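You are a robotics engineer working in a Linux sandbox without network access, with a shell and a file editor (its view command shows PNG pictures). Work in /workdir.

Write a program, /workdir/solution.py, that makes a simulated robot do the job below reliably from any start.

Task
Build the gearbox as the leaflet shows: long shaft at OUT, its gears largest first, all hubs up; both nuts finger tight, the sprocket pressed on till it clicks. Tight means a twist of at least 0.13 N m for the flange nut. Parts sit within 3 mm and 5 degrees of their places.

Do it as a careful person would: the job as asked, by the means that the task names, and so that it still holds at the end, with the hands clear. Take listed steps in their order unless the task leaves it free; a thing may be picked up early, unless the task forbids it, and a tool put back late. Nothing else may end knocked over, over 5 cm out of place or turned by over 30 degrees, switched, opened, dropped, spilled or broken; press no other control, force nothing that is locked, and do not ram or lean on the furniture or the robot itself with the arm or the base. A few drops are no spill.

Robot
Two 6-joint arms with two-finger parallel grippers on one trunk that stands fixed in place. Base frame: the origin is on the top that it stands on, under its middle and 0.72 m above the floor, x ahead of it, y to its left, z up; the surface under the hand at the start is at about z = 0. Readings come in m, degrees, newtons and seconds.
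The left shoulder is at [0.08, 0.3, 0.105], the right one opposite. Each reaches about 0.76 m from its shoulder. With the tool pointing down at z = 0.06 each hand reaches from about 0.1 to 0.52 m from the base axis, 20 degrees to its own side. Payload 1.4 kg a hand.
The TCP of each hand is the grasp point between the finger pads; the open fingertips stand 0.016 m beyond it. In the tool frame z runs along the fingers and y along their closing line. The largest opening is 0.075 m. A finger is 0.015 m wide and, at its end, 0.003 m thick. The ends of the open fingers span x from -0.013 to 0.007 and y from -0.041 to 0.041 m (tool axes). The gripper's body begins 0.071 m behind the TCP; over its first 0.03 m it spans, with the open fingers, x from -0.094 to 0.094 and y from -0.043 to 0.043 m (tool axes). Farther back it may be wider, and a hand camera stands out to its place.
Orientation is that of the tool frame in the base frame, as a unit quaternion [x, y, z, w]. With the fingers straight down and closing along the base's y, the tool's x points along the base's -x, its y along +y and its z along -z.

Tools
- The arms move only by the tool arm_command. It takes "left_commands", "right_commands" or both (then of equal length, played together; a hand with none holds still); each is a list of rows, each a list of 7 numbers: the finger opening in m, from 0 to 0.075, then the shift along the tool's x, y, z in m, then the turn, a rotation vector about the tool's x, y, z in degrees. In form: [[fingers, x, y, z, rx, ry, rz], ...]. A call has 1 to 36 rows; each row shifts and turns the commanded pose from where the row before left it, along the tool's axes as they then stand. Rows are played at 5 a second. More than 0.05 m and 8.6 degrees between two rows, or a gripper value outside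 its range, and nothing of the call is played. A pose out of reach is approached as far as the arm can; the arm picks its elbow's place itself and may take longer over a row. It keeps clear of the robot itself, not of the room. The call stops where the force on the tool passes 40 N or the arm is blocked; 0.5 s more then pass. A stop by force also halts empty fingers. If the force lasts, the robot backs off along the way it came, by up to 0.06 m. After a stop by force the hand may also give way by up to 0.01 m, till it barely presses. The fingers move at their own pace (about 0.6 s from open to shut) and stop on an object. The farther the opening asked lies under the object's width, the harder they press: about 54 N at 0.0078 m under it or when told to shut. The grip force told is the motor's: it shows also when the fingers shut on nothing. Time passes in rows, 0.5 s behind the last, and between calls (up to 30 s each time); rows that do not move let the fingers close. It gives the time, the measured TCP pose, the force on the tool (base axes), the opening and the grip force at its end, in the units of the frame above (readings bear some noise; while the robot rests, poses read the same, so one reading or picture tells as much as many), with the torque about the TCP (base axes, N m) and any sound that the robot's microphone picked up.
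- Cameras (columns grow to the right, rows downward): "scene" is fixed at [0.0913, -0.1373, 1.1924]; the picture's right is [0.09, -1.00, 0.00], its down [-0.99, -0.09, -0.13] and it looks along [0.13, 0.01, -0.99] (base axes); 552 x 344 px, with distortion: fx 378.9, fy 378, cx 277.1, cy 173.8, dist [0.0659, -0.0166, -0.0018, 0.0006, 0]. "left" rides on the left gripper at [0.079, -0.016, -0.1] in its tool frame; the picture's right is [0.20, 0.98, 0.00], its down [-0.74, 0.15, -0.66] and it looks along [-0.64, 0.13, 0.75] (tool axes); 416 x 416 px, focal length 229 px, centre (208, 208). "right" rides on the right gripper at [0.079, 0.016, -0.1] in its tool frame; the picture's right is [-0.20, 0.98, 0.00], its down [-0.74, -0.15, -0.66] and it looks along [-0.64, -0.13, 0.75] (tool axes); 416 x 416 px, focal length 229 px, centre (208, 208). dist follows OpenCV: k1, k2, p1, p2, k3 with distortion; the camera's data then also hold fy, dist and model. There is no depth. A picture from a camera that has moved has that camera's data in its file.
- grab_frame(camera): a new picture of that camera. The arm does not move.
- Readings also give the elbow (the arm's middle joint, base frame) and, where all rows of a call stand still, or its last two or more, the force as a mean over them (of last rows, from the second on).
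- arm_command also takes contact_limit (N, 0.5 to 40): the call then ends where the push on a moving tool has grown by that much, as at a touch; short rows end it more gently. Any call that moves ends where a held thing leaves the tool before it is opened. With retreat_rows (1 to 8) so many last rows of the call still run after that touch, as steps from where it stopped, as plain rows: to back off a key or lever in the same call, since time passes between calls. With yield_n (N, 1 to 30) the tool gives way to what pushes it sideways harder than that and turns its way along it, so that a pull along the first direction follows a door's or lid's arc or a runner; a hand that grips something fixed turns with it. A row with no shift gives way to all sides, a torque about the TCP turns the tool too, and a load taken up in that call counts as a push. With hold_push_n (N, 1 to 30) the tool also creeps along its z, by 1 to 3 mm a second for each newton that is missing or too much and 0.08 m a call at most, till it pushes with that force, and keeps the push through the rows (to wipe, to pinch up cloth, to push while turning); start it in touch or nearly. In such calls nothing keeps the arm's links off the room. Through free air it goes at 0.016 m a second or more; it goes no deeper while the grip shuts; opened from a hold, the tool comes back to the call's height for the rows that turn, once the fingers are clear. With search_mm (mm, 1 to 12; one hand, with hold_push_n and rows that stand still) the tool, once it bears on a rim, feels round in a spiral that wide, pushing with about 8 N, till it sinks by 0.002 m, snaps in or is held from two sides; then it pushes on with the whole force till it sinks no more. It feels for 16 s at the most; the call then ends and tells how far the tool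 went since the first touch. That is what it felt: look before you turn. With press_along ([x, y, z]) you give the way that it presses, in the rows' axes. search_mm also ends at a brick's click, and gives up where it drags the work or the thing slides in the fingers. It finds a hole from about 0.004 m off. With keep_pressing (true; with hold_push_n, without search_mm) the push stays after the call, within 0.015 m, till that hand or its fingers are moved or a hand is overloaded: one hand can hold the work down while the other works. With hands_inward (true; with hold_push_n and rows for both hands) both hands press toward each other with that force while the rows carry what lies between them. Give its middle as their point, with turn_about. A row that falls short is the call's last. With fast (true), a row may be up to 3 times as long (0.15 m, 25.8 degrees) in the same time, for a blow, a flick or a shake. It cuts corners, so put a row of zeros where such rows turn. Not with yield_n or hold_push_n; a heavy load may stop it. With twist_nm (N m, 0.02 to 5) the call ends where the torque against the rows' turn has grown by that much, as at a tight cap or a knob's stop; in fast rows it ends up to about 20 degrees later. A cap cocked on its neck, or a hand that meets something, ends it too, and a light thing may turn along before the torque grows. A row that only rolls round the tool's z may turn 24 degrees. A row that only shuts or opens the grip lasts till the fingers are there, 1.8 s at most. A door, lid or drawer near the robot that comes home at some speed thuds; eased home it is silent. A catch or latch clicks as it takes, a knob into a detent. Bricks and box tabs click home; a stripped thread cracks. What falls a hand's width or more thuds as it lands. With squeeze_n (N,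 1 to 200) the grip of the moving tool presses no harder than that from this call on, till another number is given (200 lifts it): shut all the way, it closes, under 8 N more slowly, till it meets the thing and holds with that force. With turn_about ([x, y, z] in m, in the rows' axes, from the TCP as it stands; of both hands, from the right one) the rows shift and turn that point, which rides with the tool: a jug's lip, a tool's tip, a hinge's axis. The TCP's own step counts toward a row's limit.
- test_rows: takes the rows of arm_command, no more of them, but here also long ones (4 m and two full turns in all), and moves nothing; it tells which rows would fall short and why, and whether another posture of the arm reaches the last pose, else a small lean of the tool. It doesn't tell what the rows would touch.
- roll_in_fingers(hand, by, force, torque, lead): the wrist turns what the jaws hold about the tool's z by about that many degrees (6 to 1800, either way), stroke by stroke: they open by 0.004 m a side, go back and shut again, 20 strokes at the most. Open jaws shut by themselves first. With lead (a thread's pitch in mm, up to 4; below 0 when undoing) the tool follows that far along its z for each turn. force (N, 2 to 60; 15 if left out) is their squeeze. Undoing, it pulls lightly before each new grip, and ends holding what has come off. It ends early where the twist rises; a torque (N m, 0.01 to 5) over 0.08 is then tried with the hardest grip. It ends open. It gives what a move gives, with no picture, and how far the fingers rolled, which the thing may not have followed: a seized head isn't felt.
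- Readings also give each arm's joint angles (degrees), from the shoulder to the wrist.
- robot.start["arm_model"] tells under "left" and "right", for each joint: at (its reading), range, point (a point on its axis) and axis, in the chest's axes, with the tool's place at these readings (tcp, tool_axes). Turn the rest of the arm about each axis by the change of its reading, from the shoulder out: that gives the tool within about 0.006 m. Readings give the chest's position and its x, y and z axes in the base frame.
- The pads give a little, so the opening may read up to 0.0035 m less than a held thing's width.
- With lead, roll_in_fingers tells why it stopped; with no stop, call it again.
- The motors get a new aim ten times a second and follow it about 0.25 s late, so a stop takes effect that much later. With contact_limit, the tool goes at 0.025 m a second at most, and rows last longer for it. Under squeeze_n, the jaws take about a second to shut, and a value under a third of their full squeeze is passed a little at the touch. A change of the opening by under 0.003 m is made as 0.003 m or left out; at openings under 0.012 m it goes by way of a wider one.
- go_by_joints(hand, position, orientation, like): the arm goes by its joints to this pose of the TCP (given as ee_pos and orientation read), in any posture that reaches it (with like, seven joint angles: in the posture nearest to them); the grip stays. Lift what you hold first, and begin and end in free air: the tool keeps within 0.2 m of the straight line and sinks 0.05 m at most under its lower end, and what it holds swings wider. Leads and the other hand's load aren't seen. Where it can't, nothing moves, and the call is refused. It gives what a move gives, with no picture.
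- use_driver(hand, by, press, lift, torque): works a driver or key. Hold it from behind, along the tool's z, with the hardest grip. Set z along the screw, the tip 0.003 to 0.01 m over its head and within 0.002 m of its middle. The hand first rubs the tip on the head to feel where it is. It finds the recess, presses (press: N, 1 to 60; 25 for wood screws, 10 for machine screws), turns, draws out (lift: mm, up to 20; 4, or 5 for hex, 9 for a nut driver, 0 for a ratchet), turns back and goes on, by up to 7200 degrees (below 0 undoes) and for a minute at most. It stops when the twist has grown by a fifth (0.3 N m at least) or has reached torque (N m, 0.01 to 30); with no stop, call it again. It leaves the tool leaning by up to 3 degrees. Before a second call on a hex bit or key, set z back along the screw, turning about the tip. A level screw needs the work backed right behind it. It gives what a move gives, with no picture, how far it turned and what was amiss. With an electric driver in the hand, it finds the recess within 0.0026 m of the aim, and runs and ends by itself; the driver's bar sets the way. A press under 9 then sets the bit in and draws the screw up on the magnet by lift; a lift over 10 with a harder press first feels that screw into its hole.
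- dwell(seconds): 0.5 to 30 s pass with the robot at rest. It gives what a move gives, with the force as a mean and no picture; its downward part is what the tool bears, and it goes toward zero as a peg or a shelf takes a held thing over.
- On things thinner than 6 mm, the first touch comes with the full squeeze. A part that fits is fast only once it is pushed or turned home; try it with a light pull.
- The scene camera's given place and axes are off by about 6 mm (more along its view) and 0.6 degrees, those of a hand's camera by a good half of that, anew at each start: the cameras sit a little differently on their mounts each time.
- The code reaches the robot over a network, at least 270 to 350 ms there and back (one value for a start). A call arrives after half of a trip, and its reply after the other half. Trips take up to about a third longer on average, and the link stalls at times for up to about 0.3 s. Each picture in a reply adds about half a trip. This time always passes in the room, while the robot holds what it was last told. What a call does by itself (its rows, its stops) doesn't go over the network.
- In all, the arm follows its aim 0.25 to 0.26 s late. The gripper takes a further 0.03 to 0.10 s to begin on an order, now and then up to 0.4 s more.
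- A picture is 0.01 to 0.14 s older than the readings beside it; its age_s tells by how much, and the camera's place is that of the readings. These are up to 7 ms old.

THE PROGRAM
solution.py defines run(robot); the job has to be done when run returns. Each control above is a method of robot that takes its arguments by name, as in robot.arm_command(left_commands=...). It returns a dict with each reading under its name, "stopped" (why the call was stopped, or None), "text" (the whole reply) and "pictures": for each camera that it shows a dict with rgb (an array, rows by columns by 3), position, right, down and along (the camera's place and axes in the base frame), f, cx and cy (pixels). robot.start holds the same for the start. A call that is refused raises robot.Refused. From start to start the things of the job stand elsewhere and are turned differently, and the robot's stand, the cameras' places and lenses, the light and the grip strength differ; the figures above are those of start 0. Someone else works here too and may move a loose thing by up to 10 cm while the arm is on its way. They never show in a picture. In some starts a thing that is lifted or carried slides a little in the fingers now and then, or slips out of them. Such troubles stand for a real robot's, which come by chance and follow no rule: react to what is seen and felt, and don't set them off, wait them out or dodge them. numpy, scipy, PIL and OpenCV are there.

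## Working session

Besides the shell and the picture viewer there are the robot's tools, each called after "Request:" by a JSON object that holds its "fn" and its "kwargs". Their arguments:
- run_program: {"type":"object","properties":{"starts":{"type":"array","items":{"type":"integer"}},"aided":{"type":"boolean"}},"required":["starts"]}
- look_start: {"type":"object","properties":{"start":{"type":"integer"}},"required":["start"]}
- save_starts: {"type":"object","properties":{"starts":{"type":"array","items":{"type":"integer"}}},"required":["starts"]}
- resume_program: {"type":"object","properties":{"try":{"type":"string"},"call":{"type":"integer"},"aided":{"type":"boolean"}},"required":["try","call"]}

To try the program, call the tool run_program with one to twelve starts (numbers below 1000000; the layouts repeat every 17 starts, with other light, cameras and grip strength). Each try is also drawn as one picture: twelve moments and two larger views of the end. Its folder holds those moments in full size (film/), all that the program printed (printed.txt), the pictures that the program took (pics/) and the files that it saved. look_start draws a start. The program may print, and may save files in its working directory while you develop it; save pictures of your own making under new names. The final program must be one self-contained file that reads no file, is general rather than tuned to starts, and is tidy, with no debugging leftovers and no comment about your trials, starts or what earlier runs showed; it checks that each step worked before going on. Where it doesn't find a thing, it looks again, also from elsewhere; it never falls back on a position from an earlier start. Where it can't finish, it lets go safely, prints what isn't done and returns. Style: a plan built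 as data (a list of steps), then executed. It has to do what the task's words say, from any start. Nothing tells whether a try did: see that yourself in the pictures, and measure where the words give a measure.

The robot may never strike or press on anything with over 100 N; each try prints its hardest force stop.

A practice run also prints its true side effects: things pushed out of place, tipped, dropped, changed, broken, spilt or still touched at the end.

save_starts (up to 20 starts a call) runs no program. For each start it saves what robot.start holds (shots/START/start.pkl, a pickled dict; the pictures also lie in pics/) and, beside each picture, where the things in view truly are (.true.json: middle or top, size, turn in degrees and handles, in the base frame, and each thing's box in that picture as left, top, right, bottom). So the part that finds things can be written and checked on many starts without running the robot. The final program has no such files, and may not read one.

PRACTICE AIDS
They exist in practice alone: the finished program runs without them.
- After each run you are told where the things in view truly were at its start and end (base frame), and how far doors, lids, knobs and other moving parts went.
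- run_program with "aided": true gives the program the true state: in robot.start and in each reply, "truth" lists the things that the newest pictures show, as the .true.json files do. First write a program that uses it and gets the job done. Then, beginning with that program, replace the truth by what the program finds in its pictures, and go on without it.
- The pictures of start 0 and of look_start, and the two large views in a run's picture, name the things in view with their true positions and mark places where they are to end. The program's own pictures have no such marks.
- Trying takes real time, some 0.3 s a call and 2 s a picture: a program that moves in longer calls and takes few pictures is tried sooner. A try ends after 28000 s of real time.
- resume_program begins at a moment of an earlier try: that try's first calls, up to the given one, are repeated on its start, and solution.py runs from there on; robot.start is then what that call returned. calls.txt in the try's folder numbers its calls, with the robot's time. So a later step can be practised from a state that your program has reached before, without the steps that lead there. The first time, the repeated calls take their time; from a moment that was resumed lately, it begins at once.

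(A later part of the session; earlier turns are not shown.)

Request:
{"fn": "run_program", "kwargs": {"starts": [51,52,53,54,55,56,57,58,59,60,61,62], "aided": true}}

```text
start 51: the program ran to its end; ended at 1459 s after 643 calls; force stops 0; side effects: none; picture: runs/032_start51/film.png
truly, at the start (base frame, m): ball bearing middle [0.138, -0.089, 0.006], turned 146.0 degrees; short input shaft middle [0.51, -0.012, 0.059], turned -90.0 degrees; ball bearing middle [0.554, 0.088, 0.006], turned -179.0 degrees; long output shaft middle [0.51, -0.068, 0.07], turned -90.0 degrees; small red-hubbed gear middle [0.29, -0.09, 0.01], turned 106.0 degrees; large red-hubbed gear middle [0.261, -0.633, 0.01], turned -132.0 degrees; small yellow-hubbed gear middle [0.412, 0.07, 0.01], turned -113.0 degrees; large yellow-hubbed gear middle [0.263, -0.487, 0.01], turned -93.0 degrees; large blue-hubbed gear middle [0.262, 0.068, 0.01], turned -47.0 degrees; small blue-hubbed gear middle [0.391, -0.546, 0.01], turned 4.0 degrees; large green-hubbed gear middle [0.368, -0.06, 0.01], turned 171.0 degrees; bearing bridge middle [0.203, -0.227, 0.006], turned -177.0 degrees; flange nut middle [0.435, -0.643, 0.006], turned -104.0 degrees; flange nut middle [0.507, -0.222, 0.006], turned 146.0 degrees; drive sprocket middle [0.524, -0.556, 0.008], turned -89.0 degrees; leaflet middle [0.658, -0.233, 0.133], turned -97.0 degrees
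truly, at the end (base frame, m): ball bearing middle [0.395, -0.265, 0.022], turned 110.0 degrees; short input shaft middle [0.395, -0.215, 0.067], turned -77.0 degrees; ball bearing middle [0.395, -0.215, 0.022], turned 51.0 degrees; long output shaft middle [0.396, -0.265, 0.078], turned -95.0 degrees; small red-hubbed gear middle [0.395, -0.215, 0.041], turned 98.0 degrees; large red-hubbed gear middle [0.396, -0.265, 0.041], turned -73.0 degrees; small yellow-hubbed gear middle [0.395, -0.215, 0.06], turned -163.0 degrees; large yellow-hubbed gear middle [0.395, -0.265, 0.06], turned -35.0 degrees; large blue-hubbed gear middle [0.395, -0.215, 0.079], turned -59.0 degrees; small blue-hubbed gear middle [0.395, -0.265, 0.079], turned 57.0 degrees; large green-hubbed gear middle [0.395, -0.215, 0.098], turned 154.0 degrees; small green-hubbed gear middle [0.396, -0.265, 0.098], turned -37.0 degrees; bearing bridge middle [0.396, -0.24, 0.115], turned -90.0 degrees; flange nut middle [0.395, -0.328, 0.127], turned -78.0 degrees; flange nut middle [0.395, -0.152, 0.127], turned -137.0 degrees; drive sprocket middle [0.396, -0.265, 0.131], turned -54.0 degrees
bridge: the bridge is not in the fingers as it was taken
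nut on the OUT side: the nut does not go onto its thread
The gearbox is built.

start 52: the program crashed; ended at 1572 s after 691 calls; force stops 1, the hardest at 40 N; side effects: none; picture: runs/032_start52/film.png
truly, at the start (base frame, m): ball bearing middle [0.493, 0.189, 0.006], turned -162.0 degrees; short input shaft middle [0.51, -0.012, 0.059], turned -90.0 degrees; ball bearing middle [0.519, -0.181, 0.006], turned 48.0 degrees; long output shaft middle [0.51, -0.068, 0.07], turned -90.0 degrees; small red-hubbed gear middle [0.175, -0.01, 0.01], turned 73.0 degrees; large red-hubbed gear middle [0.341, -0.628, 0.01], turned -23.0 degrees; small yellow-hubbed gear middle [0.393, 0.052, 0.01], turned -96.0 degrees; large yellow-hubbed gear middle [0.257, -0.534, 0.01], turned 89.0 degrees; large blue-hubbed gear middle [0.309, 0.111, 0.01], turned 17.0 degrees; small blue-hubbed gear middle [0.357, -0.54, 0.01], turned 82.0 degrees; large green-hubbed gear middle [0.311, -0.088, 0.01], turned -148.0 degrees; small green-hubbed gear middle [0.424, -0.461, 0.01], turned -119.0 degrees; bearing bridge middle [0.279, -0.306, 0.006], turned 102.0 degrees; flange nut middle [0.482, -0.261, 0.006], turned 174.0 degrees; flange nut middle [0.407, -0.38, 0.006], turned -158.0 degrees; drive sprocket middle [0.492, -0.382, 0.008], turned -9.0 degrees
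truly, at the end (base frame, m): ball bearing middle [0.395, -0.215, 0.022], turned 66.0 degrees; short input shaft middle [0.395, -0.215, 0.067], turned -72.0 degrees; long output shaft middle [0.396, -0.265, 0.078], turned -94.0 degrees; small red-hubbed gear middle [0.396, -0.215, 0.041], turned 49.0 degrees; large red-hubbed gear middle [0.396, -0.265, 0.041], turned 36.0 degrees; small yellow-hubbed gear middle [0.395, -0.215, 0.06], turned -92.0 degrees; large yellow-hubbed gear middle [0.395, -0.265, 0.06], turned 143.0 degrees; large blue-hubbed gear middle [0.395, -0.215, 0.079], turned -48.0 degrees; small blue-hubbed gear middle [0.395, -0.265, 0.079], turned 151.0 degrees; large green-hubbed gear middle [0.396, -0.214, 0.098], turned -173.0 degrees; bearing bridge middle [0.395, -0.239, 0.115], turned -90.0 degrees; flange nut middle [0.395, -0.152, 0.127], turned -81.0 degrees; drive sprocket middle [0.492, -0.382, 0.008], turned -9.0 degrees; leaflet middle [0.67, -0.332, 0.133], turned -88.0 degrees; points carton middle [0.155, 0.7, 0.01], turned -82.0 degrees; label feeder middle [0.346, 0.69, 0.038], turned -90.0 degrees
py", line 1940, in fetch
    self.pick(thing, direct[0])
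    ~~~~~~~~~^^^^^^^^^^^^^^^^^^
  File "solution.py", line 1847, in pick
    self.confirm(arm, thing, hidden=True)
    ~~~~~~~~~~~~^^^^^^^^^^^^^^^^^^^^^^^^^
  File "solution.py", line 1859, in confirm
    believed, there = thing.position, self.look(arm, thing)[0]
                                      ~~~~~~~~~^^^^^^^^^^^^
  File "solution.py", line 2654, in wrap_
    try: r = fn(s, *a, **k)
             ~~^^^^^^^^^^^^
  File "solution.py", line 1315, in look
    self.seen = {thing: self.sight(arm, self.view, thing) for thing in dict.fromkeys([self.housing, *things, *others])}
                        ~~~~~~~~~~^^^^^^^^^^^^^^^^^^^^^^^
  File "solution.py", line 2620, in sight2
    r = _sight(s, arm, view, thing, *a)
  File "solution.py", line 1309, in sight
    return self.weigh(thing.slope_against(arm.camera), outline, window=window)
           ~~~~~~~~~~^^^^^^^^^^^^^^^^^^^^^^^^^^^^^^^^^^^^^^^^^^^^^^^^^^^^^^^^^
  File "solution.py", line 1285, in weigh
    match = outline.match(slope @ self.belief.spread @ slope.T + self.MATCH_NOISE if window is None else np.diag(window ** 2))
  File "solution.py", line 741, in match
    starts = [twist for yaw in yaws for twist in self.coarse(np.r_[yaw * axis, 0, 0, 0], spread, tries if len(yaws) == 1 else 1)]
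                                                 ~~~~~~~~~~~^^^^^^^^^^^^^^^^^^^^^^^^^^^^^^^^^^^^^^^^^^^^^^^^^^^^^^^^^^^^^^^^^^^^
  File "solution.py", line 686, in coarse
    pixels, normals, derivative, contrasts = self.lay(twist)
                                             ~~~~~~~~^^^^^^^
  File "solution.py", line 669, in lay
    seen = (view.shows(pixels) if self.masked else view.inside(pixels)) & ~hidden_by(points, view.eye, self.solids, -0.7 * MM)
            ~~~~~~~~~~^^^^^^^^
  File "solution.py", line 578, in shows
    return self.inside(pixels) & (sample(self.free, np.atleast_2d(pixels)[None] if pixels.ndim < 3 else pixels)
                                  ~~~~~~^^^^^^^^^^^^^^^^^^^^^^^^^^^^^^^^^^^^^^^^^^^^^^^^^^^^^^^^^^^^^^^^^^^^^^^
  File "solution.py", line 511, in sample
    return cv2.remap(image, (pixels - 0.5).astype(np.float32), None, cv2.INTER_LINEAR, borderMode=cv2.BORDER_REPLICATE)
           ~~~~~~~~~^^^^^^^^^^^^^^^^^^^^^^^^^^^^^^^^^^^^^^^^^^^^^^^^^^^^^^^^^^^^^^^^^^^^^^^^^^^^^^^^^^^^^^^^^^^^^^^^^^^
cv2.error: OpenCV(4.12.0) /io/opencv/modules/imgproc/src/imgwarp.cpp:1703: error: (-215:Assertion failed) !_map1.empty() in function 'remap'

start 53: the program ran to its end; ended at 1697 s after 729 calls; force stops 0; side effects: none; picture: runs/032_start53/film.png
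truly, at the start (base frame, m): ball bearing middle [0.653, 0.41, 0.006], turned 166.0 degrees; short input shaft middle [0.51, 0.388, 0.059], turned -90.0 degrees; ball bearing middle [0.393, 0.5, 0.006], turned -102.0 degrees; long output shaft middle [0.51, 0.332, 0.07], turned -90.0 degrees; small red-hubbed gear middle [0.302, 0.339, 0.01], turned 25.0 degrees; large red-hubbed gear middle [0.23, -0.228, 0.01], turned -56.0 degrees; small yellow-hubbed gear middle [0.295, 0.419, 0.01], turned -38.0 degrees; large yellow-hubbed gear middle [0.255, 0.039, 0.01], turned 88.0 degrees; large blue-hubbed gear middle [0.15, 0.364, 0.01], turned 85.0 degrees; small blue-hubbed gear middle [0.341, -0.287, 0.01], turned 119.0 degrees; large green-hubbed gear middle [0.401, 0.366, 0.01], turned 5.0 degrees; small green-hubbed gear middle [0.481, 0.002, 0.01], turned 148.0 degrees; bearing bridge middle [0.182, 0.148, 0.006], turned 164.0 degrees; flange nut middle [0.494, -0.127, 0.006], turned -40.0 degrees; flange nut middle [0.536, 0.272, 0.006], turned -172.0 degrees; drive sprocket middle [0.378, -0.154, 0.008], turned -127.0 degrees
truly, at the end (base frame, m): ball bearing middle [0.395, 0.185, 0.022], turned 155.0 degrees; short input shaft middle [0.395, 0.185, 0.067], turned 123.0 degrees; long output shaft middle [0.395, 0.135, 0.078], turned -97.0 degrees; small red-hubbed gear middle [0.395, 0.185, 0.041], turned 3.0 degrees; large red-hubbed gear middle [0.395, 0.135, 0.041], turned 5.0 degrees; small yellow-hubbed gear middle [0.395, 0.185, 0.06], turned -30.0 degrees; large yellow-hubbed gear middle [0.395, 0.135, 0.06], turned 147.0 degrees; large blue-hubbed gear middle [0.395, 0.185, 0.079], turned 2.0 degrees; small blue-hubbed gear middle [0.395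, 0.135, 0.079], turned -169.0 degrees; large green-hubbed gear middle [0.395, 0.185, 0.098], turned -35.0 degrees; small green-hubbed gear middle [0.395, 0.135, 0.098], turned 134.0 degrees; bearing bridge middle [0.395, 0.16, 0.115], turned 90.0 degrees; flange nut middle [0.395, 0.072, 0.127], turned -18.0 degrees; flange nut middle [0.395, 0.248, 0.127], turned -170.0 degrees; drive sprocket middle [0.395, 0.135, 0.131], turned -94.0 degrees; clogged filter element middle [0.365, -0.805, 0.038], turned -90.0 degrees
short shaft on the IN side: the short shaft does not go down into its bearing
The gearbox is built.

start 54: the program ran to its end; ended at 1240 s after 625 calls; force stops 0; side effects: none; picture: runs/032_start54/film.png
truly, at the start (base frame, m): short input shaft middle [0.46, 0.338, 0.059], turned -90.0 degrees; ball bearing middle [0.466, 0.414, 0.006], turned 169.0 degrees; long output shaft middle [0.46, 0.282, 0.07], turned -90.0 degrees; small red-hubbed gear middle [0.203, 0.158, 0.01], turned -15.0 degrees; large red-hubbed gear middle [0.025, -0.108, 0.01], turned -39.0 degrees; small yellow-hubbed gear middle [0.357, 0.436, 0.01], turned -135.0 degrees; large yellow-hubbed gear middle [0.203, -0.054, 0.01], turned 179.0 degrees; large blue-hubbed gear middle [0.241, 0.377, 0.01], turned -30.0 degrees; small blue-hubbed gear middle [0.323, -0.161, 0.01], turned 129.0 degrees; large green-hubbed gear middle [0.371, 0.28, 0.01], turned -44.0 degrees; small green-hubbed gear middle [0.349, -0.058, 0.01], turned -20.0 degrees; bearing bridge middle [0.128, 0.102, 0.006], turned 95.0 degrees; flange nut middle [0.18, -0.206, 0.006], turned -113.0 degrees; flange nut middle [0.246, 0.106, 0.006], turned -172.0 degrees;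 leaflet middle [0.624, 0.159, 0.133], turned -87.0 degrees
truly, at the end (base frame, m): ball bearing middle [0.215, 0.043, 0.006], turned 88.0 degrees; short input shaft middle [0.46, 0.338, 0.059], turned -90.0 degrees; ball bearing middle [0.466, 0.414, 0.006], turned 169.0 degrees; long output shaft middle [0.46, 0.282, 0.07], turned -90.0 degrees; small red-hubbed gear middle [0.203, 0.158, 0.01], turned -15.0 degrees; large red-hubbed gear middle [0.025, -0.108, 0.01], turned -39.0 degrees; small yellow-hubbed gear middle [0.357, 0.436, 0.01], turned -135.0 degrees; large yellow-hubbed gear middle [0.203, -0.054, 0.01], turned 179.0 degrees; large blue-hubbed gear middle [0.241, 0.377, 0.01], turned -30.0 degrees; small blue-hubbed gear middle [0.323, -0.161, 0.01], turned 129.0 degrees; large green-hubbed gear middle [0.371, 0.28, 0.01], turned -44.0 degrees; small green-hubbed gear middle [0.349, -0.058, 0.01], turned -20.0 degrees; bearing bridge middle [0.128, 0.102, 0.006], turned 95.0 degrees; flange nut middle [0.18, -0.206, 0.006], turned -113.0 degrees; flange nut middle [0.246, 0.106, 0.006], turned -172.0 degrees; drive sprocket middle [0.58, -0.16, 0.008], turned -99.0 degrees
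bearing on the OUT side: the bearing does not go in
bearing on the OUT side: the bearing does not go in
bearing on the OUT side: the bearing does not go in
bearing on the OUT side: the bearing does not go in
bearing on the OUT side: the bearing does not go in
bearing on the OUT side: the bearing does not go in
bearing on the OUT side: the bearing does not go in
bearing on the OUT side: the bearing does not go in
gave up on the bearing on the OUT side
Not done: bearing on the OUT side, bearing on the IN side, short shaft on the IN side, long shaft on the OUT side, small red gear on the IN side, larg

start 55: the program crashed; ended at 1005 s after 482 calls; force stops 0; side effects: none; picture: runs/032_start55/film.png
truly, at the start (base frame, m): ball bearing middle [0.505, 0.505, 0.006], turned 150.0 degrees; short input shaft middle [0.51, 0.388, 0.059], turned -90.0 degrees; ball bearing middle [0.138, 0.432, 0.006], turned 80.0 degrees; long output shaft middle [0.51, 0.332, 0.07], turned -90.0 degrees; small red-hubbed gear middle [0.196, 0.237, 0.01], turned 171.0 degrees; large red-hubbed gear middle [0.234, -0.263, 0.01], turned 132.0 degrees; small yellow-hubbed gear middle [0.406, 0.48, 0.01], turned 117.0 degrees; large yellow-hubbed gear middle [0.117, 0.028, 0.01], turned -80.0 degrees; large blue-hubbed gear middle [0.292, 0.507, 0.01], turned -24.0 degrees; small blue-hubbed gear middle [0.321, -0.139, 0.01], turned 85.0 degrees; large green-hubbed gear middle [0.348, 0.362, 0.01], turned 94.0 degrees; small green-hubbed gear middle [0.415, 0.005, 0.01], turned 106.0 degrees; bearing bridge middle [0.191, 0.15, 0.006], turned -165.0 degrees; flange nut middle [0.516, 0.011, 0.006], turned -96.0 degrees; flange nut middle [0.428, -0.051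, 0.006], turned -21.0 degrees; drive sprocket middle [0.476, -0.216, 0.008], turned 133.0 degrees
truly, at the end (base frame, m): large red-hubbed gear middle [0.395, 0.135, 0.041], turned -145.0 degrees; large yellow-hubbed gear middle [0.395, 0.135, 0.06], turned -18.0 degrees; small blue-hubbed gear middle [0.395, 0.135, 0.079], turned 101.0 degrees; bearing bridge middle [0.395, 0.16, 0.115], turned 90.0 degrees; flange nut middle [0.516, 0.011, 0.006], turned -96.0 degrees; drive sprocket middle [0.476, -0.216, 0.008], turned 133.0 degrees; leaflet middle [0.661, 0.096, 0.133], turned -85.0 degrees; clogged filter element middle [0.365, -0.805, 0.038], turned -90.0 degrees; clean filter element middle [0.28, -0.905, 0.038], turned -90.0 degrees
py", line 1940, in fetch
    self.pick(thing, direct[0])
    ~~~~~~~~~^^^^^^^^^^^^^^^^^^
  File "solution.py", line 1847, in pick
    self.confirm(arm, thing, hidden=True)
    ~~~~~~~~~~~~^^^^^^^^^^^^^^^^^^^^^^^^^
  File "solution.py", line 1859, in confirm
    believed, there = thing.position, self.look(arm, thing)[0]
                                      ~~~~~~~~~^^^^^^^^^^^^
  File "solution.py", line 2654, in wrap_
    try: r = fn(s, *a, **k)
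             ~~^^^^^^^^^^^^
  File "solution.py", line 1315, in look
    self.seen = {thing: self.sight(arm, self.view, thing) for thing in dict.fromkeys([self.housing, *things, *others])}
                        ~~~~~~~~~~^^^^^^^^^^^^^^^^^^^^^^^
  File "solution.py", line 2620, in sight2
    r = _sight(s, arm, view, thing, *a)
  File "solution.py", line 1309, in sight
    return self.weigh(thing.slope_against(arm.camera), outline, window=window)
           ~~~~~~~~~~^^^^^^^^^^^^^^^^^^^^^^^^^^^^^^^^^^^^^^^^^^^^^^^^^^^^^^^^^
  File "solution.py", line 1285, in weigh
    match = outline.match(slope @ self.belief.spread @ slope.T + self.MATCH_NOISE if window is None else np.diag(window ** 2))
  File "solution.py", line 741, in match
    starts = [twist for yaw in yaws for twist in self.coarse(np.r_[yaw * axis, 0, 0, 0], spread, tries if len(yaws) == 1 else 1)]
                                                 ~~~~~~~~~~~^^^^^^^^^^^^^^^^^^^^^^^^^^^^^^^^^^^^^^^^^^^^^^^^^^^^^^^^^^^^^^^^^^^^
  File "solution.py", line 686, in coarse
    pixels, normals, derivative, contrasts = self.lay(twist)
                                             ~~~~~~~~^^^^^^^
  File "solution.py", line 669, in lay
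    seen = (view.shows(pixels) if self.masked else view.inside(pixels)) & ~hidden_by(points, view.eye, self.solids, -0.7 * MM)
            ~~~~~~~~~~^^^^^^^^
  File "solution.py", line 578, in shows
    return self.inside(pixels) & (sample(self.free, np.atleast_2d(pixels)[None] if pixels.ndim < 3 else pixels)
                                  ~~~~~~^^^^^^^^^^^^^^^^^^^^^^^^^^^^^^^^^^^^^^^^^^^^^^^^^^^^^^^^^^^^^^^^^^^^^^^
  File "solution.py", line 511, in sample
    return cv2.remap(image, (pixels - 0.5).astype(np.float32), None, cv2.INTER_LINEAR, borderMode=cv2.BORDER_REPLICATE)
           ~~~~~~~~~^^^^^^^^^^^^^^^^^^^^^^^^^^^^^^^^^^^^^^^^^^^^^^^^^^^^^^^^^^^^^^^^^^^^^^^^^^^^^^^^^^^^^^^^^^^^^^^^^^^
cv2.error: OpenCV(4.12.0) /io/opencv/modules/imgproc/src/imgwarp.cpp:1703: error: (-215:Assertion failed) !_map1.empty() in function 'remap'

start 56: the program ran to its end; ended at 1940 s after 795 calls; force stops 0; side effects: none; picture: runs/032_start56/film.png
truly, at the start (base frame, m): ball bearing middle [0.616, 0.422, 0.006], turned -32.0 degrees; short input shaft middle [0.51, 0.388, 0.059], turned -90.0 degrees; ball bearing middle [0.587, 0.546, 0.006], turned 58.0 degrees; long output shaft middle [0.51, 0.332, 0.07], turned -90.0 degrees; small red-hubbed gear middle [0.264, 0.363, 0.01], turned 123.0 degrees; large red-hubbed gear middle [0.203, -0.234, 0.01], turned -174.0 degrees; small yellow-hubbed gear middle [0.373, 0.446, 0.01], turned -33.0 degrees; large yellow-hubbed gear middle [0.148, -0.082, 0.01], turned 45.0 degrees; large blue-hubbed gear middle [0.242, 0.511, 0.01], turned 158.0 degrees; small blue-hubbed gear middle [0.41, -0.151, 0.01], turned -7.0 degrees; large green-hubbed gear middle [0.254, 0.23, 0.01], turned 64.0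 degrees; small green-hubbed gear middle [0.505, -0.063, 0.01], turned -162.0 degrees; bearing bridge middle [0.337, 0.017, 0.006], turned 172.0 degrees; flange nut middle [0.2, 0.151, 0.006], turned -99.0 degrees; flange nut middle [0.426, -0.066, 0.006], turned -51.0 degrees; drive sprocket middle [0.465, -0.235, 0.008], turned -92.0 degrees
truly, at the end (base frame, m): short input shaft middle [0.395, 0.185, 0.067], turned 126.0 degrees; ball bearing middle [0.395, 0.185, 0.022], turned -8.0 degrees; long output shaft middle [0.395, 0.135, 0.078], turned -99.0 degrees; small red-hubbed gear middle [0.395, 0.185, 0.041], turned 39.0 degrees; large red-hubbed gear middle [0.395, 0.134, 0.041], turned -110.0 degrees; large yellow-hubbed gear middle [0.395, 0.135, 0.06], turned 116.0 degrees; large blue-hubbed gear middle [0.395, 0.185, 0.079], turned 105.0 degrees; small blue-hubbed gear middle [0.395, 0.135, 0.079], turned 8.0 degrees; large green-hubbed gear middle [0.395, 0.185, 0.098], turned 55.0 degrees; small green-hubbed gear middle [0.395, 0.135, 0.098], turned -138.0 degrees; bearing bridge middle [0.395, 0.159, 0.115], turned 90.0 degrees; flange nut middle [0.395, 0.248, 0.127], turned -66.0 degrees; flange nut middle [0.395, 0.072, 0.127], turned -79.0 degrees; drive sprocket middle [0.395, 0.135, 0.131], turned -12.0 degrees; clogged filter element middle [0.365, -0.805, 0.038], turned -90.0 degrees; clean filter element middle [0.28, -0.905, 0.038], turned -90.0 degrees
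small red gear on the IN side: the small red gear is not where it was
nut on the IN side: the nut does not go onto its thread
nut on the IN side: the left arm was stopped: stopped in row 19 (left hand): the held thing left the tool; the commanded pose is now the measured one
nut on the IN side: the nut does not come tight
The gearbox is built.

start 57: the program crashed; ended at 1635 s after 690 calls; force stops 1, the hardest at 40 N; side effects: none; picture: runs/032_start57/film.png
truly, at the start (base frame, m): ball bearing middle [0.676, 0.404, 0.006], turned 92.0 degrees; short input shaft middle [0.51, 0.388, 0.059], turned -90.0 degrees; ball bearing middle [0.599, 0.61, 0.006], turned 85.0 degrees; long output shaft middle [0.51, 0.332, 0.07], turned -90.0 degrees; small red-hubbed gear middle [0.145, 0.248, 0.01], turned 4.0 degrees; large red-hubbed gear middle [0.226, -0.164, 0.01], turned -102.0 degrees; small yellow-hubbed gear middle [0.457, 0.438, 0.01], turned -91.0 degrees; large yellow-hubbed gear middle [0.157, -0.032, 0.01], turned 171.0 degrees; large blue-hubbed gear middle [0.284, 0.479, 0.01], turned 68.0 degrees; small blue-hubbed gear middle [0.337, -0.249, 0.01], turned 58.0 degrees; large green-hubbed gear middle [0.386, 0.331, 0.01], turned 52.0 degrees; small green-hubbed gear middle [0.368, -0.045, 0.01], turned -6.0 degrees; bearing bridge middle [0.239, 0.115, 0.006], turned -39.0 degrees; flange nut middle [0.505, 0.175, 0.006], turned 148.0 degrees; flange nut middle [0.338, -0.116, 0.006], turned 119.0 degrees; drive sprocket middle [0.493, 0.065, 0.008], turned 176.0 degrees
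truly, at the end (base frame, m): large red-hubbed gear middle [0.395, 0.136, 0.041], turned -41.0 degrees; large yellow-hubbed gear middle [0.395, 0.135, 0.06], turned -114.0 degrees; large green-hubbed gear middle [0.395, 0.186, 0.098], turned 26.0 degrees; bearing bridge middle [0.395, 0.161, 0.115], turned -90.0 degrees; flange nut middle [0.395, 0.248, 0.127], turned 70.0 degrees; flange nut middle [0.395, 0.072, 0.127], turned 103.0 degrees; drive sprocket middle [0.493, 0.065, 0.008], turned 176.0 degrees; leaflet middle [0.691, 0.12, 0.133], turned -89.0 degrees; clogged filter element middle [0.365, -0.805, 0.038], turned -90.0 degrees; clean filter element middle [0.28, -0.905, 0.038], turned -90.0 degrees
py", line 1940, in fetch
    self.pick(thing, direct[0])
    ~~~~~~~~~^^^^^^^^^^^^^^^^^^
  File "solution.py", line 1847, in pick
    self.confirm(arm, thing, hidden=True)
    ~~~~~~~~~~~~^^^^^^^^^^^^^^^^^^^^^^^^^
  File "solution.py", line 1859, in confirm
    believed, there = thing.position, self.look(arm, thing)[0]
                                      ~~~~~~~~~^^^^^^^^^^^^
  File "solution.py", line 2654, in wrap_
    try: r = fn(s, *a, **k)
             ~~^^^^^^^^^^^^
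  File "solution.py", line 1315, in look
    self.seen = {thing: self.sight(arm, self.view, thing) for thing in dict.fromkeys([self.housing, *things, *others])}
                        ~~~~~~~~~~^^^^^^^^^^^^^^^^^^^^^^^
  File "solution.py", line 2620, in sight2
    r = _sight(s, arm, view, thing, *a)
  File "solution.py", line 1309, in sight
    return self.weigh(thing.slope_against(arm.camera), outline, window=window)
           ~~~~~~~~~~^^^^^^^^^^^^^^^^^^^^^^^^^^^^^^^^^^^^^^^^^^^^^^^^^^^^^^^^^
  File "solution.py", line 1285, in weigh
    match = outline.match(slope @ self.belief.spread @ slope.T + self.MATCH_NOISE if window is None else np.diag(window ** 2))
  File "solution.py", line 741, in match
    starts = [twist for yaw in yaws for twist in self.coarse(np.r_[yaw * axis, 0, 0, 0], spread, tries if len(yaws) == 1 else 1)]
                                                 ~~~~~~~~~~~^^^^^^^^^^^^^^^^^^^^^^^^^^^^^^^^^^^^^^^^^^^^^^^^^^^^^^^^^^^^^^^^^^^^
  File "solution.py", line 686, in coarse
    pixels, normals, derivative, contrasts = self.lay(twist)
                                             ~~~~~~~~^^^^^^^
  File "solution.py", line 669, in lay
    seen = (view.shows(pixels) if self.masked else view.inside(pixels)) & ~hidden_by(points, view.eye, self.solids, -0.7 * MM)
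            ~~~~~~~~~~^^^^^^^^
  File "solution.py", line 578, in shows
    return self.inside(pixels) & (sample(self.free, np.atleast_2d(pixels)[None] if pixels.ndim < 3 else pixels)
                                  ~~~~~~^^^^^^^^^^^^^^^^^^^^^^^^^^^^^^^^^^^^^^^^^^^^^^^^^^^^^^^^^^^^^^^^^^^^^^^
  File "solution.py", line 511, in sample
    return cv2.remap(image, (pixels - 0.5).astype(np.float32), None, cv2.INTER_LINEAR, borderMode=cv2.BORDER_REPLICATE)
           ~~~~~~~~~^^^^^^^^^^^^^^^^^^^^^^^^^^^^^^^^^^^^^^^^^^^^^^^^^^^^^^^^^^^^^^^^^^^^^^^^^^^^^^^^^^^^^^^^^^^^^^^^^^^
cv2.error: OpenCV(4.12.0) /io/opencv/modules/imgproc/src/imgwarp.cpp:1703: error: (-215:Assertion failed) !_map1.empty() in function 'remap'

start 58: the program ran to its end; ended at 1616 s after 644 calls; force stops 0; side effects: none; picture: runs/032_start58/film.png
truly, at the start (base frame, m): ball bearing middle [0.484, 0.18, 0.006], turned -108.0 degrees; short input shaft middle [0.51, -0.012, 0.059], turned -90.0 degrees; ball bearing middle [0.545, 0.081, 0.006], turned -72.0 degrees; long output shaft middle [0.51, -0.068, 0.07], turned -90.0 degrees; small red-hubbed gear middle [0.308, -0.086, 0.01], turned -6.0 degrees; large red-hubbed gear middle [0.144, -0.56, 0.01], turned -20.0 degrees; small yellow-hubbed gear middle [0.374, 0.067, 0.01], turned 153.0 degrees; large blue-hubbed gear middle [0.148, -0.031, 0.01], turned -141.0 degrees; small blue-hubbed gear middle [0.34, -0.618, 0.01], turned -149.0 degrees; large green-hubbed gear middle [0.417, -0.066, 0.01], turned 162.0 degrees; small green-hubbed gear middle [0.496, -0.323, 0.01], turned -171.0 degrees; bearing bridge middle [0.165, -0.172, 0.006], turned -19.0 degrees; flange nut middle [0.156, -0.28, 0.006],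 turned -95.0 degrees; flange nut middle [0.289, -0.27, 0.006], turned 119.0 degrees; drive sprocket middle [0.498, -0.565, 0.008], turned 135.0 degrees; leaflet middle [0.657, -0.27, 0.133], turned -95.0 degrees
truly, at the end (base frame, m): ball bearing middle [0.395, -0.215, 0.022], turned 104.0 degrees; short input shaft middle [0.395, -0.215, 0.067], turned -74.0 degrees; long output shaft middle [0.395, -0.265, 0.078], turned -96.0 degrees; small red-hubbed gear middle [0.395, -0.215, 0.041], turned -1.0 degrees; large red-hubbed gear middle [0.395, -0.265, 0.041], turned 63.0 degrees; large yellow-hubbed gear middle [0.395, -0.265, 0.06], turned 94.0 degrees; large blue-hubbed gear middle [0.395, -0.214, 0.079], turned -176.0 degrees; small blue-hubbed gear middle [0.395, -0.265, 0.079], turned -58.0 degrees; large green-hubbed gear middle [0.395, -0.215, 0.098], turned 149.0 degrees; bearing bridge middle [0.395, -0.24, 0.115], turned -90.0 degrees; flange nut middle [0.395, -0.152, 0.127], turned -139.0 degrees; flange nut middle [0.395, -0.328, 0.127], turned 71.0 degrees; drive sprocket middle [0.395, -0.265, 0.131], turned 172.0 degrees; label feeder middle [0.346, 0.69, 0.038], turned -90.0 degrees
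bearing on the IN side: the left arm was stopped: stopped in row 6 (left hand): the held thing left the tool; the commanded pose is now the measured o
The gearbox is built.

start 59: the program ran to its end; ended at 1522 s after 648 calls; force stops 0; side effects: none; picture: runs/032_start59/film.png
truly, at the start (base frame, m): ball bearing middle [0.516, 0.235, 0.006], turned -165.0 degrees; short input shaft middle [0.51, 0.388, 0.059], turned -90.0 degrees; ball bearing middle [0.404, 0.345, 0.006], turned -112.0 degrees; long output shaft middle [0.51, 0.332, 0.07], turned -90.0 degrees; small red-hubbed gear middle [0.225, 0.36, 0.01], turned -116.0 degrees; large red-hubbed gear middle [0.284, -0.083, 0.01], turned -109.0 degrees; small yellow-hubbed gear middle [0.351, 0.458, 0.01], turned -151.0 degrees; large yellow-hubbed gear middle [0.118, 0.013, 0.01], turned 79.0 degrees; large blue-hubbed gear middle [0.232, 0.447, 0.01], turned 46.0 degrees; small blue-hubbed gear middle [0.39, -0.068, 0.01], turned -39.0 degrees; large green-hubbed gear middle [0.306, 0.308, 0.01], turned -87.0 degrees; small green-hubbed gear middle [0.379, 0.014, 0.01], turned 134.0 degrees; bearing bridge middle [0.25, 0.132, 0.006], turned 82.0 degrees; flange nut middle [0.512, 0.111, 0.006], turned -123.0 degrees; flange nut middle [0.559, 0.127, 0.006], turned 4.0 degrees; drive sprocket middle [0.555, -0.238, 0.008], turned 158.0 degrees
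truly, at the end (base frame, m): ball bearing middle [0.395, 0.185, 0.022], turned -141.0 degrees; short input shaft middle [0.395, 0.185, 0.067], turned 160.0 degrees; long output shaft middle [0.395, 0.135, 0.078], turned -95.0 degrees; small red-hubbed gear middle [0.395, 0.185, 0.041], turned -119.0 degrees; large red-hubbed gear middle [0.395, 0.135, 0.041], turned -54.0 degrees; small yellow-hubbed gear middle [0.395, 0.185, 0.06], turned -141.0 degrees; large yellow-hubbed gear middle [0.395, 0.135, 0.06], turned 175.0 degrees; large blue-hubbed gear middle [0.395, 0.186, 0.079], turned 34.0 degrees; small blue-hubbed gear middle [0.395, 0.135, 0.079], turned -28.0 degrees; large green-hubbed gear middle [0.395, 0.185, 0.098], turned -124.0 degrees; small green-hubbed gear middle [0.395, 0.135, 0.098], turned -176.0 degrees; bearing bridge middle [0.395, 0.161, 0.115], turned 90.0 degrees; flange nut middle [0.395, 0.248, 0.127], turned -50.0 degrees; flange nut middle [0.395, 0.072, 0.127], turned -83.0 degrees; drive sprocket middle [0.395, 0.135, 0.131], turned -123.0 degrees; clogged filter element middle [0.365, -0.805, 0.038], turned -90.0 degrees
bearing on the OUT side: the bearing is not where it was
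The gearbox is built.

start 60: the program ran to its end; ended at 2231 s after 858 calls; force stops 1, the hardest at 40 N; side effects: none; picture: runs/032_start60/film.png
truly, at the start (base frame, m): ball bearing middle [0.823, 0.235, 0.006], turned -177.0 degrees; short input shaft middle [0.635, 0.197, 0.059], turned -135.0 degrees; ball bearing middle [0.69, 0.345, 0.006], turned -44.0 degrees; long output shaft middle [0.595, 0.157, 0.07], turned -135.0 degrees; small red-hubbed gear middle [0.375, 0.416, 0.01], turned 178.0 degrees; large red-hubbed gear middle [0.105, 0.148, 0.01], turned 61.0 degrees; small yellow-hubbed gear middle [0.464, 0.335, 0.01], turned -87.0 degrees; large yellow-hubbed gear middle [0.211, 0.175, 0.01], turned -48.0 degrees; large blue-hubbed gear middle [0.467, 0.485, 0.01], turned 86.0 degrees; small blue-hubbed gear middle [0.265, -0.14, 0.01], turned 86.0 degrees; large green-hubbed gear middle [0.517, 0.248, 0.01], turned 164.0 degrees; small green-hubbed gear middle [0.317, -0.049, 0.01], turned 35.0 degrees; bearing bridge middle [0.278, 0.296, 0.006], turned -82.0 degrees; flange nut middle [0.16, -0.018, 0.006], turned -134.0 degrees; flange nut middle [0.237, -0.071, 0.006], turned -26.0 degrees; drive sprocket middle [0.194, -0.229, 0.008], turned 167.0 degrees
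truly, at the end (base frame, m): ball bearing middle [0.41, 0.134, 0.022], turned 162.0 degrees; short input shaft middle [0.41, 0.135, 0.067], turned -112.0 degrees; long output shaft middle [0.375, 0.099, 0.078], turned 178.0 degrees; small red-hubbed gear middle [0.41, 0.134, 0.041], turned 151.0 degrees; large red-hubbed gear middle [0.375, 0.099, 0.041], turned 174.0 degrees; small yellow-hubbed gear middle [0.41, 0.134, 0.06], turned -86.0 degrees; large yellow-hubbed gear middle [0.375, 0.099, 0.06], turned -11.0 degrees; large blue-hubbed gear middle [0.41, 0.135, 0.079], turned 55.0 degrees; small blue-hubbed gear middle [0.375, 0.099, 0.079], turned 159.0 degrees; large green-hubbed gear middle [0.411, 0.135, 0.098], turned 144.0 degrees; small green-hubbed gear middle [0.375, 0.099, 0.098], turned 94.0 degrees; bearing bridge middle [0.392, 0.117, 0.115], turned 45.0 degrees; flange nut middle [0.33, 0.054, 0.127], turned -86.0 degrees; flange nut middle [0.455, 0.179, 0.127], turned 2.0 degrees; drive sprocket middle [0.375, 0.099, 0.131], turned -75.0 degrees; leaflet middle [0.503, -0.148, 0.133], turned -132.0 degrees
bearing on the IN side: the left arm was stopped: stopped in row 13 (left hand): the force on the tool passed its limit at 40 N (the readings are from
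bearing on the IN side: the bearing is not where it was
bearing on the IN side: the bearing is not where it was
large yellow gear on the OUT side: the fingers did not close on the large yellow gear as they should
large yellow gear on the OUT side: the large yellow gear is not where it was
large yellow gear on the OUT side: the large yellow gear is not where it was
nut on the IN side: the nut is not where it was
The gearbox is built.

start 61: the program ran to its end; ended at 1683 s after 709 calls; force stops 0; side effects: none; picture: runs/032_start61/film.png
truly, at the start (base frame, m): ball bearing middle [0.477, 0.512, 0.006], turned 39.0 degrees; short input shaft middle [0.51, 0.388, 0.059], turned -90.0 degrees; ball bearing middle [0.61, 0.55, 0.006], turned 48.0 degrees; long output shaft middle [0.51, 0.332, 0.07], turned -90.0 degrees; small red-hubbed gear middle [0.28, 0.323, 0.01], turned 163.0 degrees; large red-hubbed gear middle [0.208, -0.198, 0.01], turned 122.0 degrees; small yellow-hubbed gear middle [0.404, 0.483, 0.01], turned -40.0 degrees; large yellow-hubbed gear middle [0.286, 0.018, 0.01], turned -90.0 degrees; large blue-hubbed gear middle [0.245, 0.47, 0.01], turned -34.0 degrees; small blue-hubbed gear middle [0.485, -0.17, 0.01], turned 5.0 degrees; large green-hubbed gear middle [0.356, 0.32, 0.01], turned -4.0 degrees; small green-hubbed gear middle [0.444, -0.082, 0.01], turned 63.0 degrees; bearing bridge middle [0.198, 0.175, 0.006], turned 19.0 degrees; flange nut middle [0.539, 0.008, 0.006], turned -67.0 degrees; flange nut middle [0.217, 0.022, 0.006], turned -118.0 degrees; drive sprocket middle [0.483, -0.279, 0.008], turned -52.0 degrees
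truly, at the end (base frame, m): short input shaft middle [0.395, 0.185, 0.067], turned -38.0 degrees; ball bearing middle [0.395, 0.185, 0.022], turned -20.0 degrees; long output shaft middle [0.395, 0.135, 0.078], turned -99.0 degrees; small red-hubbed gear middle [0.395, 0.185, 0.041], turned 158.0 degrees; large red-hubbed gear middle [0.396, 0.135, 0.041], turned -175.0 degrees; large yellow-hubbed gear middle [0.396, 0.135, 0.06], turned -45.0 degrees; large blue-hubbed gear middle [0.395, 0.185, 0.079], turned -88.0 degrees; small blue-hubbed gear middle [0.396, 0.136, 0.079], turned 78.0 degrees; large green-hubbed gear middle [0.395, 0.185, 0.098], turned -35.0 degrees; small green-hubbed gear middle [0.395, 0.135, 0.098], turned 85.0 degrees; bearing bridge middle [0.396, 0.16, 0.115], turned -90.0 degrees; flange nut middle [0.395, 0.072, 0.127], turned -137.0 degrees; flange nut middle [0.395, 0.248, 0.127], turned -50.0 degrees; drive sprocket middle [0.395, 0.135, 0.131], turned 43.0 degrees; clogged filter element middle [0.365, -0.805, 0.038], turned -90.0 degrees; clean filter element middle [0.28, -0.905, 0.038], turned -90.0 degrees
bearing on the OUT side: the bearing does not go in
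The gearbox is built.

start 62: the program ran to its end; ended at 1556 s after 660 calls; force stops 0; side effects: none; picture: runs/032_start62/film.png
truly, at the start (base frame, m): ball bearing middle [0.231, 0.408, 0.006], turned 125.0 degrees; short input shaft middle [0.46, 0.338, 0.059], turned -90.0 degrees; ball bearing middle [0.463, 0.205, 0.006], turned 80.0 degrees; long output shaft middle [0.46, 0.282, 0.07], turned -90.0 degrees; small red-hubbed gear middle [0.153, 0.162, 0.01], turned -125.0 degrees; large red-hubbed gear middle [0.188, -0.236, 0.01], turned -35.0 degrees; small yellow-hubbed gear middle [0.338, 0.422, 0.01], turned -88.0 degrees; large yellow-hubbed gear middle [0.129, -0.024, 0.01], turned -29.0 degrees; large blue-hubbed gear middle [0.183, 0.327, 0.01], turned 94.0 degrees; small blue-hubbed gear middle [0.399, -0.247, 0.01], turned 23.0 degrees; large green-hubbed gear middle [0.378, 0.289, 0.01], turned -161.0 degrees; small green-hubbed gear middle [0.258, -0.077, 0.01], turned 180.0 degrees; bearing bridge middle [0.407, -0.084, 0.006], turned -90.0 degrees; flange nut middle [0.459, 0.114, 0.006], turned -135.0 degrees; flange nut middle [0.403, -0.312, 0.006], turned -16.0 degrees; drive sprocket middle [0.588, -0.154, 0.008], turned 101.0 degrees
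truly, at the end (base frame, m): short input shaft middle [0.345, 0.135, 0.067], turned -165.0 degrees; ball bearing middle [0.345, 0.135, 0.022], turned 157.0 degrees; long output shaft middle [0.345, 0.085, 0.078], turned -117.0 degrees; small red-hubbed gear middle [0.345, 0.135, 0.041], turned -69.0 degrees; large red-hubbed gear middle [0.345, 0.085, 0.041], turned 31.0 degrees; large yellow-hubbed gear middle [0.345, 0.085, 0.06], turned 47.0 degrees; large blue-hubbed gear middle [0.345, 0.135, 0.079], turned 65.0 degrees; small blue-hubbed gear middle [0.345, 0.085, 0.079], turned 122.0 degrees; large green-hubbed gear middle [0.345, 0.135, 0.098], turned 176.0 degrees; small green-hubbed gear middle [0.345, 0.085, 0.098], turned -150.0 degrees; bearing bridge middle [0.345, 0.11, 0.115], turned -90.0 degrees; flange nut middle [0.345, 0.198, 0.127], turned -60.0 degrees; flange nut middle [0.345, 0.022, 0.127], turned 34.0 degrees; drive sprocket middle [0.345, 0.085, 0.131], turned 109.0 degrees; clogged filter element middle [0.315, -0.855, 0.038], turned -90.0 degrees
small blue gear on the OUT side: the small blue gear is not where it was
The gearbox is built.
```

```bash
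cd /workdir; sed -n 95,260p src/c_vision.py
```

```text
        own, bench = self.colours(carry(pose, painted)), self.colours(pose[:3, 3] * [1, 1, 0] + circle(0 * Z, 50, LIGHT)[:, :3])
        if len(own) < 6 or len(bench) < 10:
            return 0.0
        miss = np.median(own, 0)[1:] - np.median(bench, 0)[1:] - hue
        return np.exp(-(length(miss) / (0.2 + 0.35 * length(hue))) ** 4)

    def teeth_match(self, shape, pose):
        """From 0 to 1, how clearly the picture shows a gear's number of teeth on its pitch circle."""
        angles = np.arange(4 * shape.teeth) * np.pi / 2 / shape.teeth
        height = TEETH_TALL - 1.5 if carry(inverse(pose), self.eye)[2] > 0 else 1.5
        circuit = np.c_[np.cos(angles), np.sin(angles), 0 * angles] * (1.25 * shape.teeth + 0.5) + height * Z
        pixels = self.project(carry(pose, circuit * MM))
        beats = sample(self.image, pixels[None])[0, :, 0].reshape(-1, 4) @ [1, 1j, -1, -1j] * self.shows(pixels).reshape(-1, 4).all(1)
        return np.clip(abs(sum(np.roll(beats, step) for step in range(4))).mean() / 0.4 - 0.4, 0, 1)

    def collar_match(self, pose):
        """From 0 to 1, how clearly the picture shows a shaft's collar standing out on both sides."""
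        aside = np.cross(pose[:3, 2], self.eye - pose[:3, 3])
        spine = carry(pose, np.outer((SHAFT_PIN + COLLAR_TOP) / 2 + np.arange(-9, 10), MM * Z))
        pixels = self.project(spine + np.outer([-10.2 * MM, 10.2 * MM], aside / length(aside))[:, None])
        strips = sample(self.image, pixels) * [1, 2, 2]
        before, here, after = strips[:, :-10], strips[:, 5:-5], strips[:, 10:]
        bumps = (length(here - (before + after) / 2) - length(before - after) / 2) * self.shows(pixels).all(1)[:, None]
        return np.clip(bumps / 0.3, 0, 1).mean(0).max()

    def posed(self, pose):
        view = copy.copy(self)
        view.pose = pose
        return view

    def coarser(self, shape, pose):
        """The view with pixels no finer than suits the rough outline of a fallen thing."""
        pixel = min(np.ptp(shape.rims, axis=0).max() / 28, 1.3 * MM)
        scale, view = min(length(shape.middle(pose) - self.eye) / self.focal[0] / pixel, 1), copy.copy(self)
        view.image, view.free = (cv2.resize(image, None, fx=scale, fy=scale, interpolation=cv2.INTER_AREA) for image in (self.image, self.free))
        view.focal, view.centre = self.focal * scale, self.centre * scale
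        return view

    def hide_gripper(self, tool, width):
        """Blanks out the fingers and the gripper's body."""
        covered = np.zeros(self.free.shape, np.uint8)
        body = np.array(list(itertools.product((16, -60), (-70, 70), (-69, -80))))
        pieces = [body]
        for sign in (1, -1):
            corners = np.array(finger_lines(width / MM, sign))
            pieces += [corners[:, step:step + 2].reshape(-1, 3) for step in range(len(FINGER_Z) - 1)]
        for piece in pieces:
            cv2.fillConvexPoly(covered, cv2.convexHull(np.int32(self.project(carry(tool, piece * MM)))), 1)
        self.free = np.float32(cv2.dilate(np.maximum.accumulate(covered * (np.arange(len(covered)) > 340)[:, None], 0).astype(np.uint8)
                                          | covered, np.ones((5, 5), np.uint8)) == 0)


@dataclass
class Match:
    """An outline laid on a picture: the twist that fits, its information, and how much of it was found."""
    twist: np.ndarray
    information: np.ndarray
    target: np.ndarray
    share: float
    count: int
    score: float


class Outline:
    """The edge points of a thing that a view should show, and the search for them."""

    def __init__(self, view, shape, pose, solids, masked=True):
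        self.view, self.shape, self.pose, self.solids, self.masked = view, shape, pose, solids, masked

    def lay(self, twist):
        """Pixels, normals in the picture, their derivative by the twist, and contrasts."""
        view, pose = self.view, twisted(self.pose, twist)
        rows = self.shape.rows(carry(inverse(pose), view.eye))
        points = carry(pose, rows[:, :3])
        pixels = view.project(points)
        seen = (view.shows(pixels) if self.masked else view.inside(pixels)) & ~hidden_by(points, view.eye, self.solids, -0.7 * MM)
        rows, points, pixels = rows[seen], points[seen], pixels[seen]
        by_shift = np.stack([view.project(points + 1e-5 * axis) - pixels for axis in (X, Y, Z)], -1) / 1e-5
        along, outward = (np.einsum("nij,nj->ni", by_shift, rows[:, part] @ pose[:3, :3].T) for part in (slice(3, 6), slice(6, 9)))
        normals = along[:, ::-1] * [1, -1] / (length(along)[:, None] + 1e-9)
        normals *= np.sign((normals * outward).sum(1))[:, None]
        derivative = np.concatenate([np.cross((points - pose[:3, 3])[:, None], by_shift), by_shift], -1)
        return pixels, normals, derivative, rows[:, 9:]

    def leeway(self, derivative, spread):
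        """The covariance of the outline's slide in the picture, and the likeliest twist for a slide."""
        mean = derivative.mean(0)
        scatter = mean @ spread @ mean.T
        return scatter + np.eye(2), spread @ mean.T @ np.linalg.inv(scatter + 0.01 * np.eye(2))

    def coarse(self, twist, spread, tries):
        """The best few twists from sliding the outline over the picture."""
        pixels, normals, derivative, contrasts = self.lay(twist)
        if len(pixels) < 8:
            return []
        scatter, gain = self.leeway(derivative, spread)
        if np.trace(scatter) < 4.5:
            return [twist]
        reach = np.minimum(3.5 * np.sqrt(np.diag(scatter)), 60)
        slides = np.stack(np.meshgrid(*(np.arange(-half, half + 1, 1.5) for half in reach)), -1)
        pick = slice(None, None, 1 + len(pixels) // 160)
        spots, normals, contrasts = slides.reshape(-1, 1, 2) + pixels[pick], normals[pick], contrasts[pick]
        inner, middle, outer = (sample(self.view.image, spots + step * normals) for step in (-2, 0, 2))
        answer = response(inner - outer, middle - (inner + outer) / 2, contrasts)
        found = (np.tanh(answer / (2 * STRONG)) * self.view.inside(spots)).mean(1).reshape(slides.shape[:2])
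        found = found - 0.01 * np.einsum("abi,ij,abj->ab", slides, np.linalg.inv(scatter), slides)
        return [twist + gain @ slides[peak] for peak in peaks_of(found, 5, tries)]

    def measure(self, pixels, normals, contrasts, reach):
        """How far along its normal each point's edge lies, and how clear that edge is."""
        steps = np.arange(-reach - 2, reach + 2.1, 0.5)
        spots = pixels[:, None] + steps[:, None] * normals[:, None]
        tangents = normals[:, None, ::-1] * [1, -1]
        profile = sum(sample(self.view.image, spots + step * tangents) for step in (-0.8, 0, 0.8)) / 3
        answer = response(profile[:, 3:-5] - profile[:, 5:-3], profile[:, 4:-4] - (profile[:, :-8] + profile[:, 8:]) / 2, contrasts[:, None])
        steps = steps[4:-4]
        before, here, after = answer[:, :-2], answer[:, 1:-1], answer[:, 2:]
        merit = np.where((here >= before) & (here >= after), here, 0) * np.exp(-0.5 * (steps[1:-1] / reach) ** 2)
        best = (np.arange(len(pixels)), merit.argmax(1))
        offsets = steps[1:-1][best[1]] + 0.25 * (before - after)[best] / np.minimum((before - 2 * here + after)[best], -1e-6)
        clear = np.where(merit[best] > 0.2 * STRONG, np.minimum(here[best] / STRONG, 1), 0)
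        return np.where(clear > 0, offsets, 0), clear

    def refine(self, twist, spread, reaches):
        for reach in reaches:
            pixels, normals, derivative, contrasts = self.lay(twist)
            if len(pixels) < 8:
                return None
            offsets, clear = self.measure(pixels, normals, contrasts, reach)
            slope = np.einsum("ni,nij->nj", normals, derivative)
            wanted, misses, glint = offsets + slope @ twist, offsets, contrasts[:, 3] > 0
            trust = np.where(glint & (reach < 3), GLINT_TRUST, 1)
            for scale in (reach, reach / 2, reach / 4):
                weights = trust * clear / (1 + (misses / scale) ** 2) / 0.6 ** 2
                information, target = slope.T @ (weights[:, None] * slope), slope.T @ (weights * wanted)
                pull = np.linalg.solve(np.eye(6) + information @ spread, target)
                twist = spread @ pull
                misses = wanted - slope @ twist
        found = (np.minimum(2 * clear, 1) * np.exp(-0.5 * (misses / np.where(glint, 1.2, 0.7)) ** 2)).sum()
        return Match(twist, information, target, found / len(pixels), len(pixels), found / (len(pixels) + 10) - 0.004 * pull @ twist)

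    def match(self, spread, tries=3):
        """The best fit, given the covariance of the thing's twist against the camera."""
        axis, period = self.pose[:3, 2], self.shape.period
        doubt = np.sqrt(max(axis @ spread[:3, :3] @ axis, 0))
        step = 4 * DEG if period >= np.pi else period / 5
        yaws = np.arange(-2, 3) * step if period and doubt > 0.6 * step else [0.0]
        starts = [twist for yaw in yaws for twist in self.coarse(np.r_[yaw * axis, 0, 0, 0], spread, tries if len(yaws) == 1 else 1)]
        best = self.best_of(starts, spread, (4, 3, 2.5, 2, 1.5, 1.5))
        if best and 14 <= best.count < 120 and best.share < 0.85:
            scatter, gain = self.leeway(self.lay(best.twist)[2], spread)
            nudges = [2.5 * level(angle)[:2] for angle in np.arange(6) * 60 * DEG]
            starts = [best.twist + gain @ nudge for nudge in nudges if nudge @ np.linalg.solve(scatter - 0.99 * np.eye(2), nudge) < 16]
            best = self.best_of(starts, spread, (2, 1.5, 1.5, 1.5), best)
        return best

    def best_of(self, starts, spread, reaches, *known):
        matches = [*known, *(self.refine(twist, spread, reaches) for twist in starts)]
        return max((match for match in matches if match), key=lambda match: match.score, default=None)


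class Overhead:
    """A view laid out on level planes, on which the marks of a shape vote for its place."""

    def __init__(self, view, middle, half, cell):
        self.view, self.cell, self.planes, self.answers = view, cell, {}, {}
```

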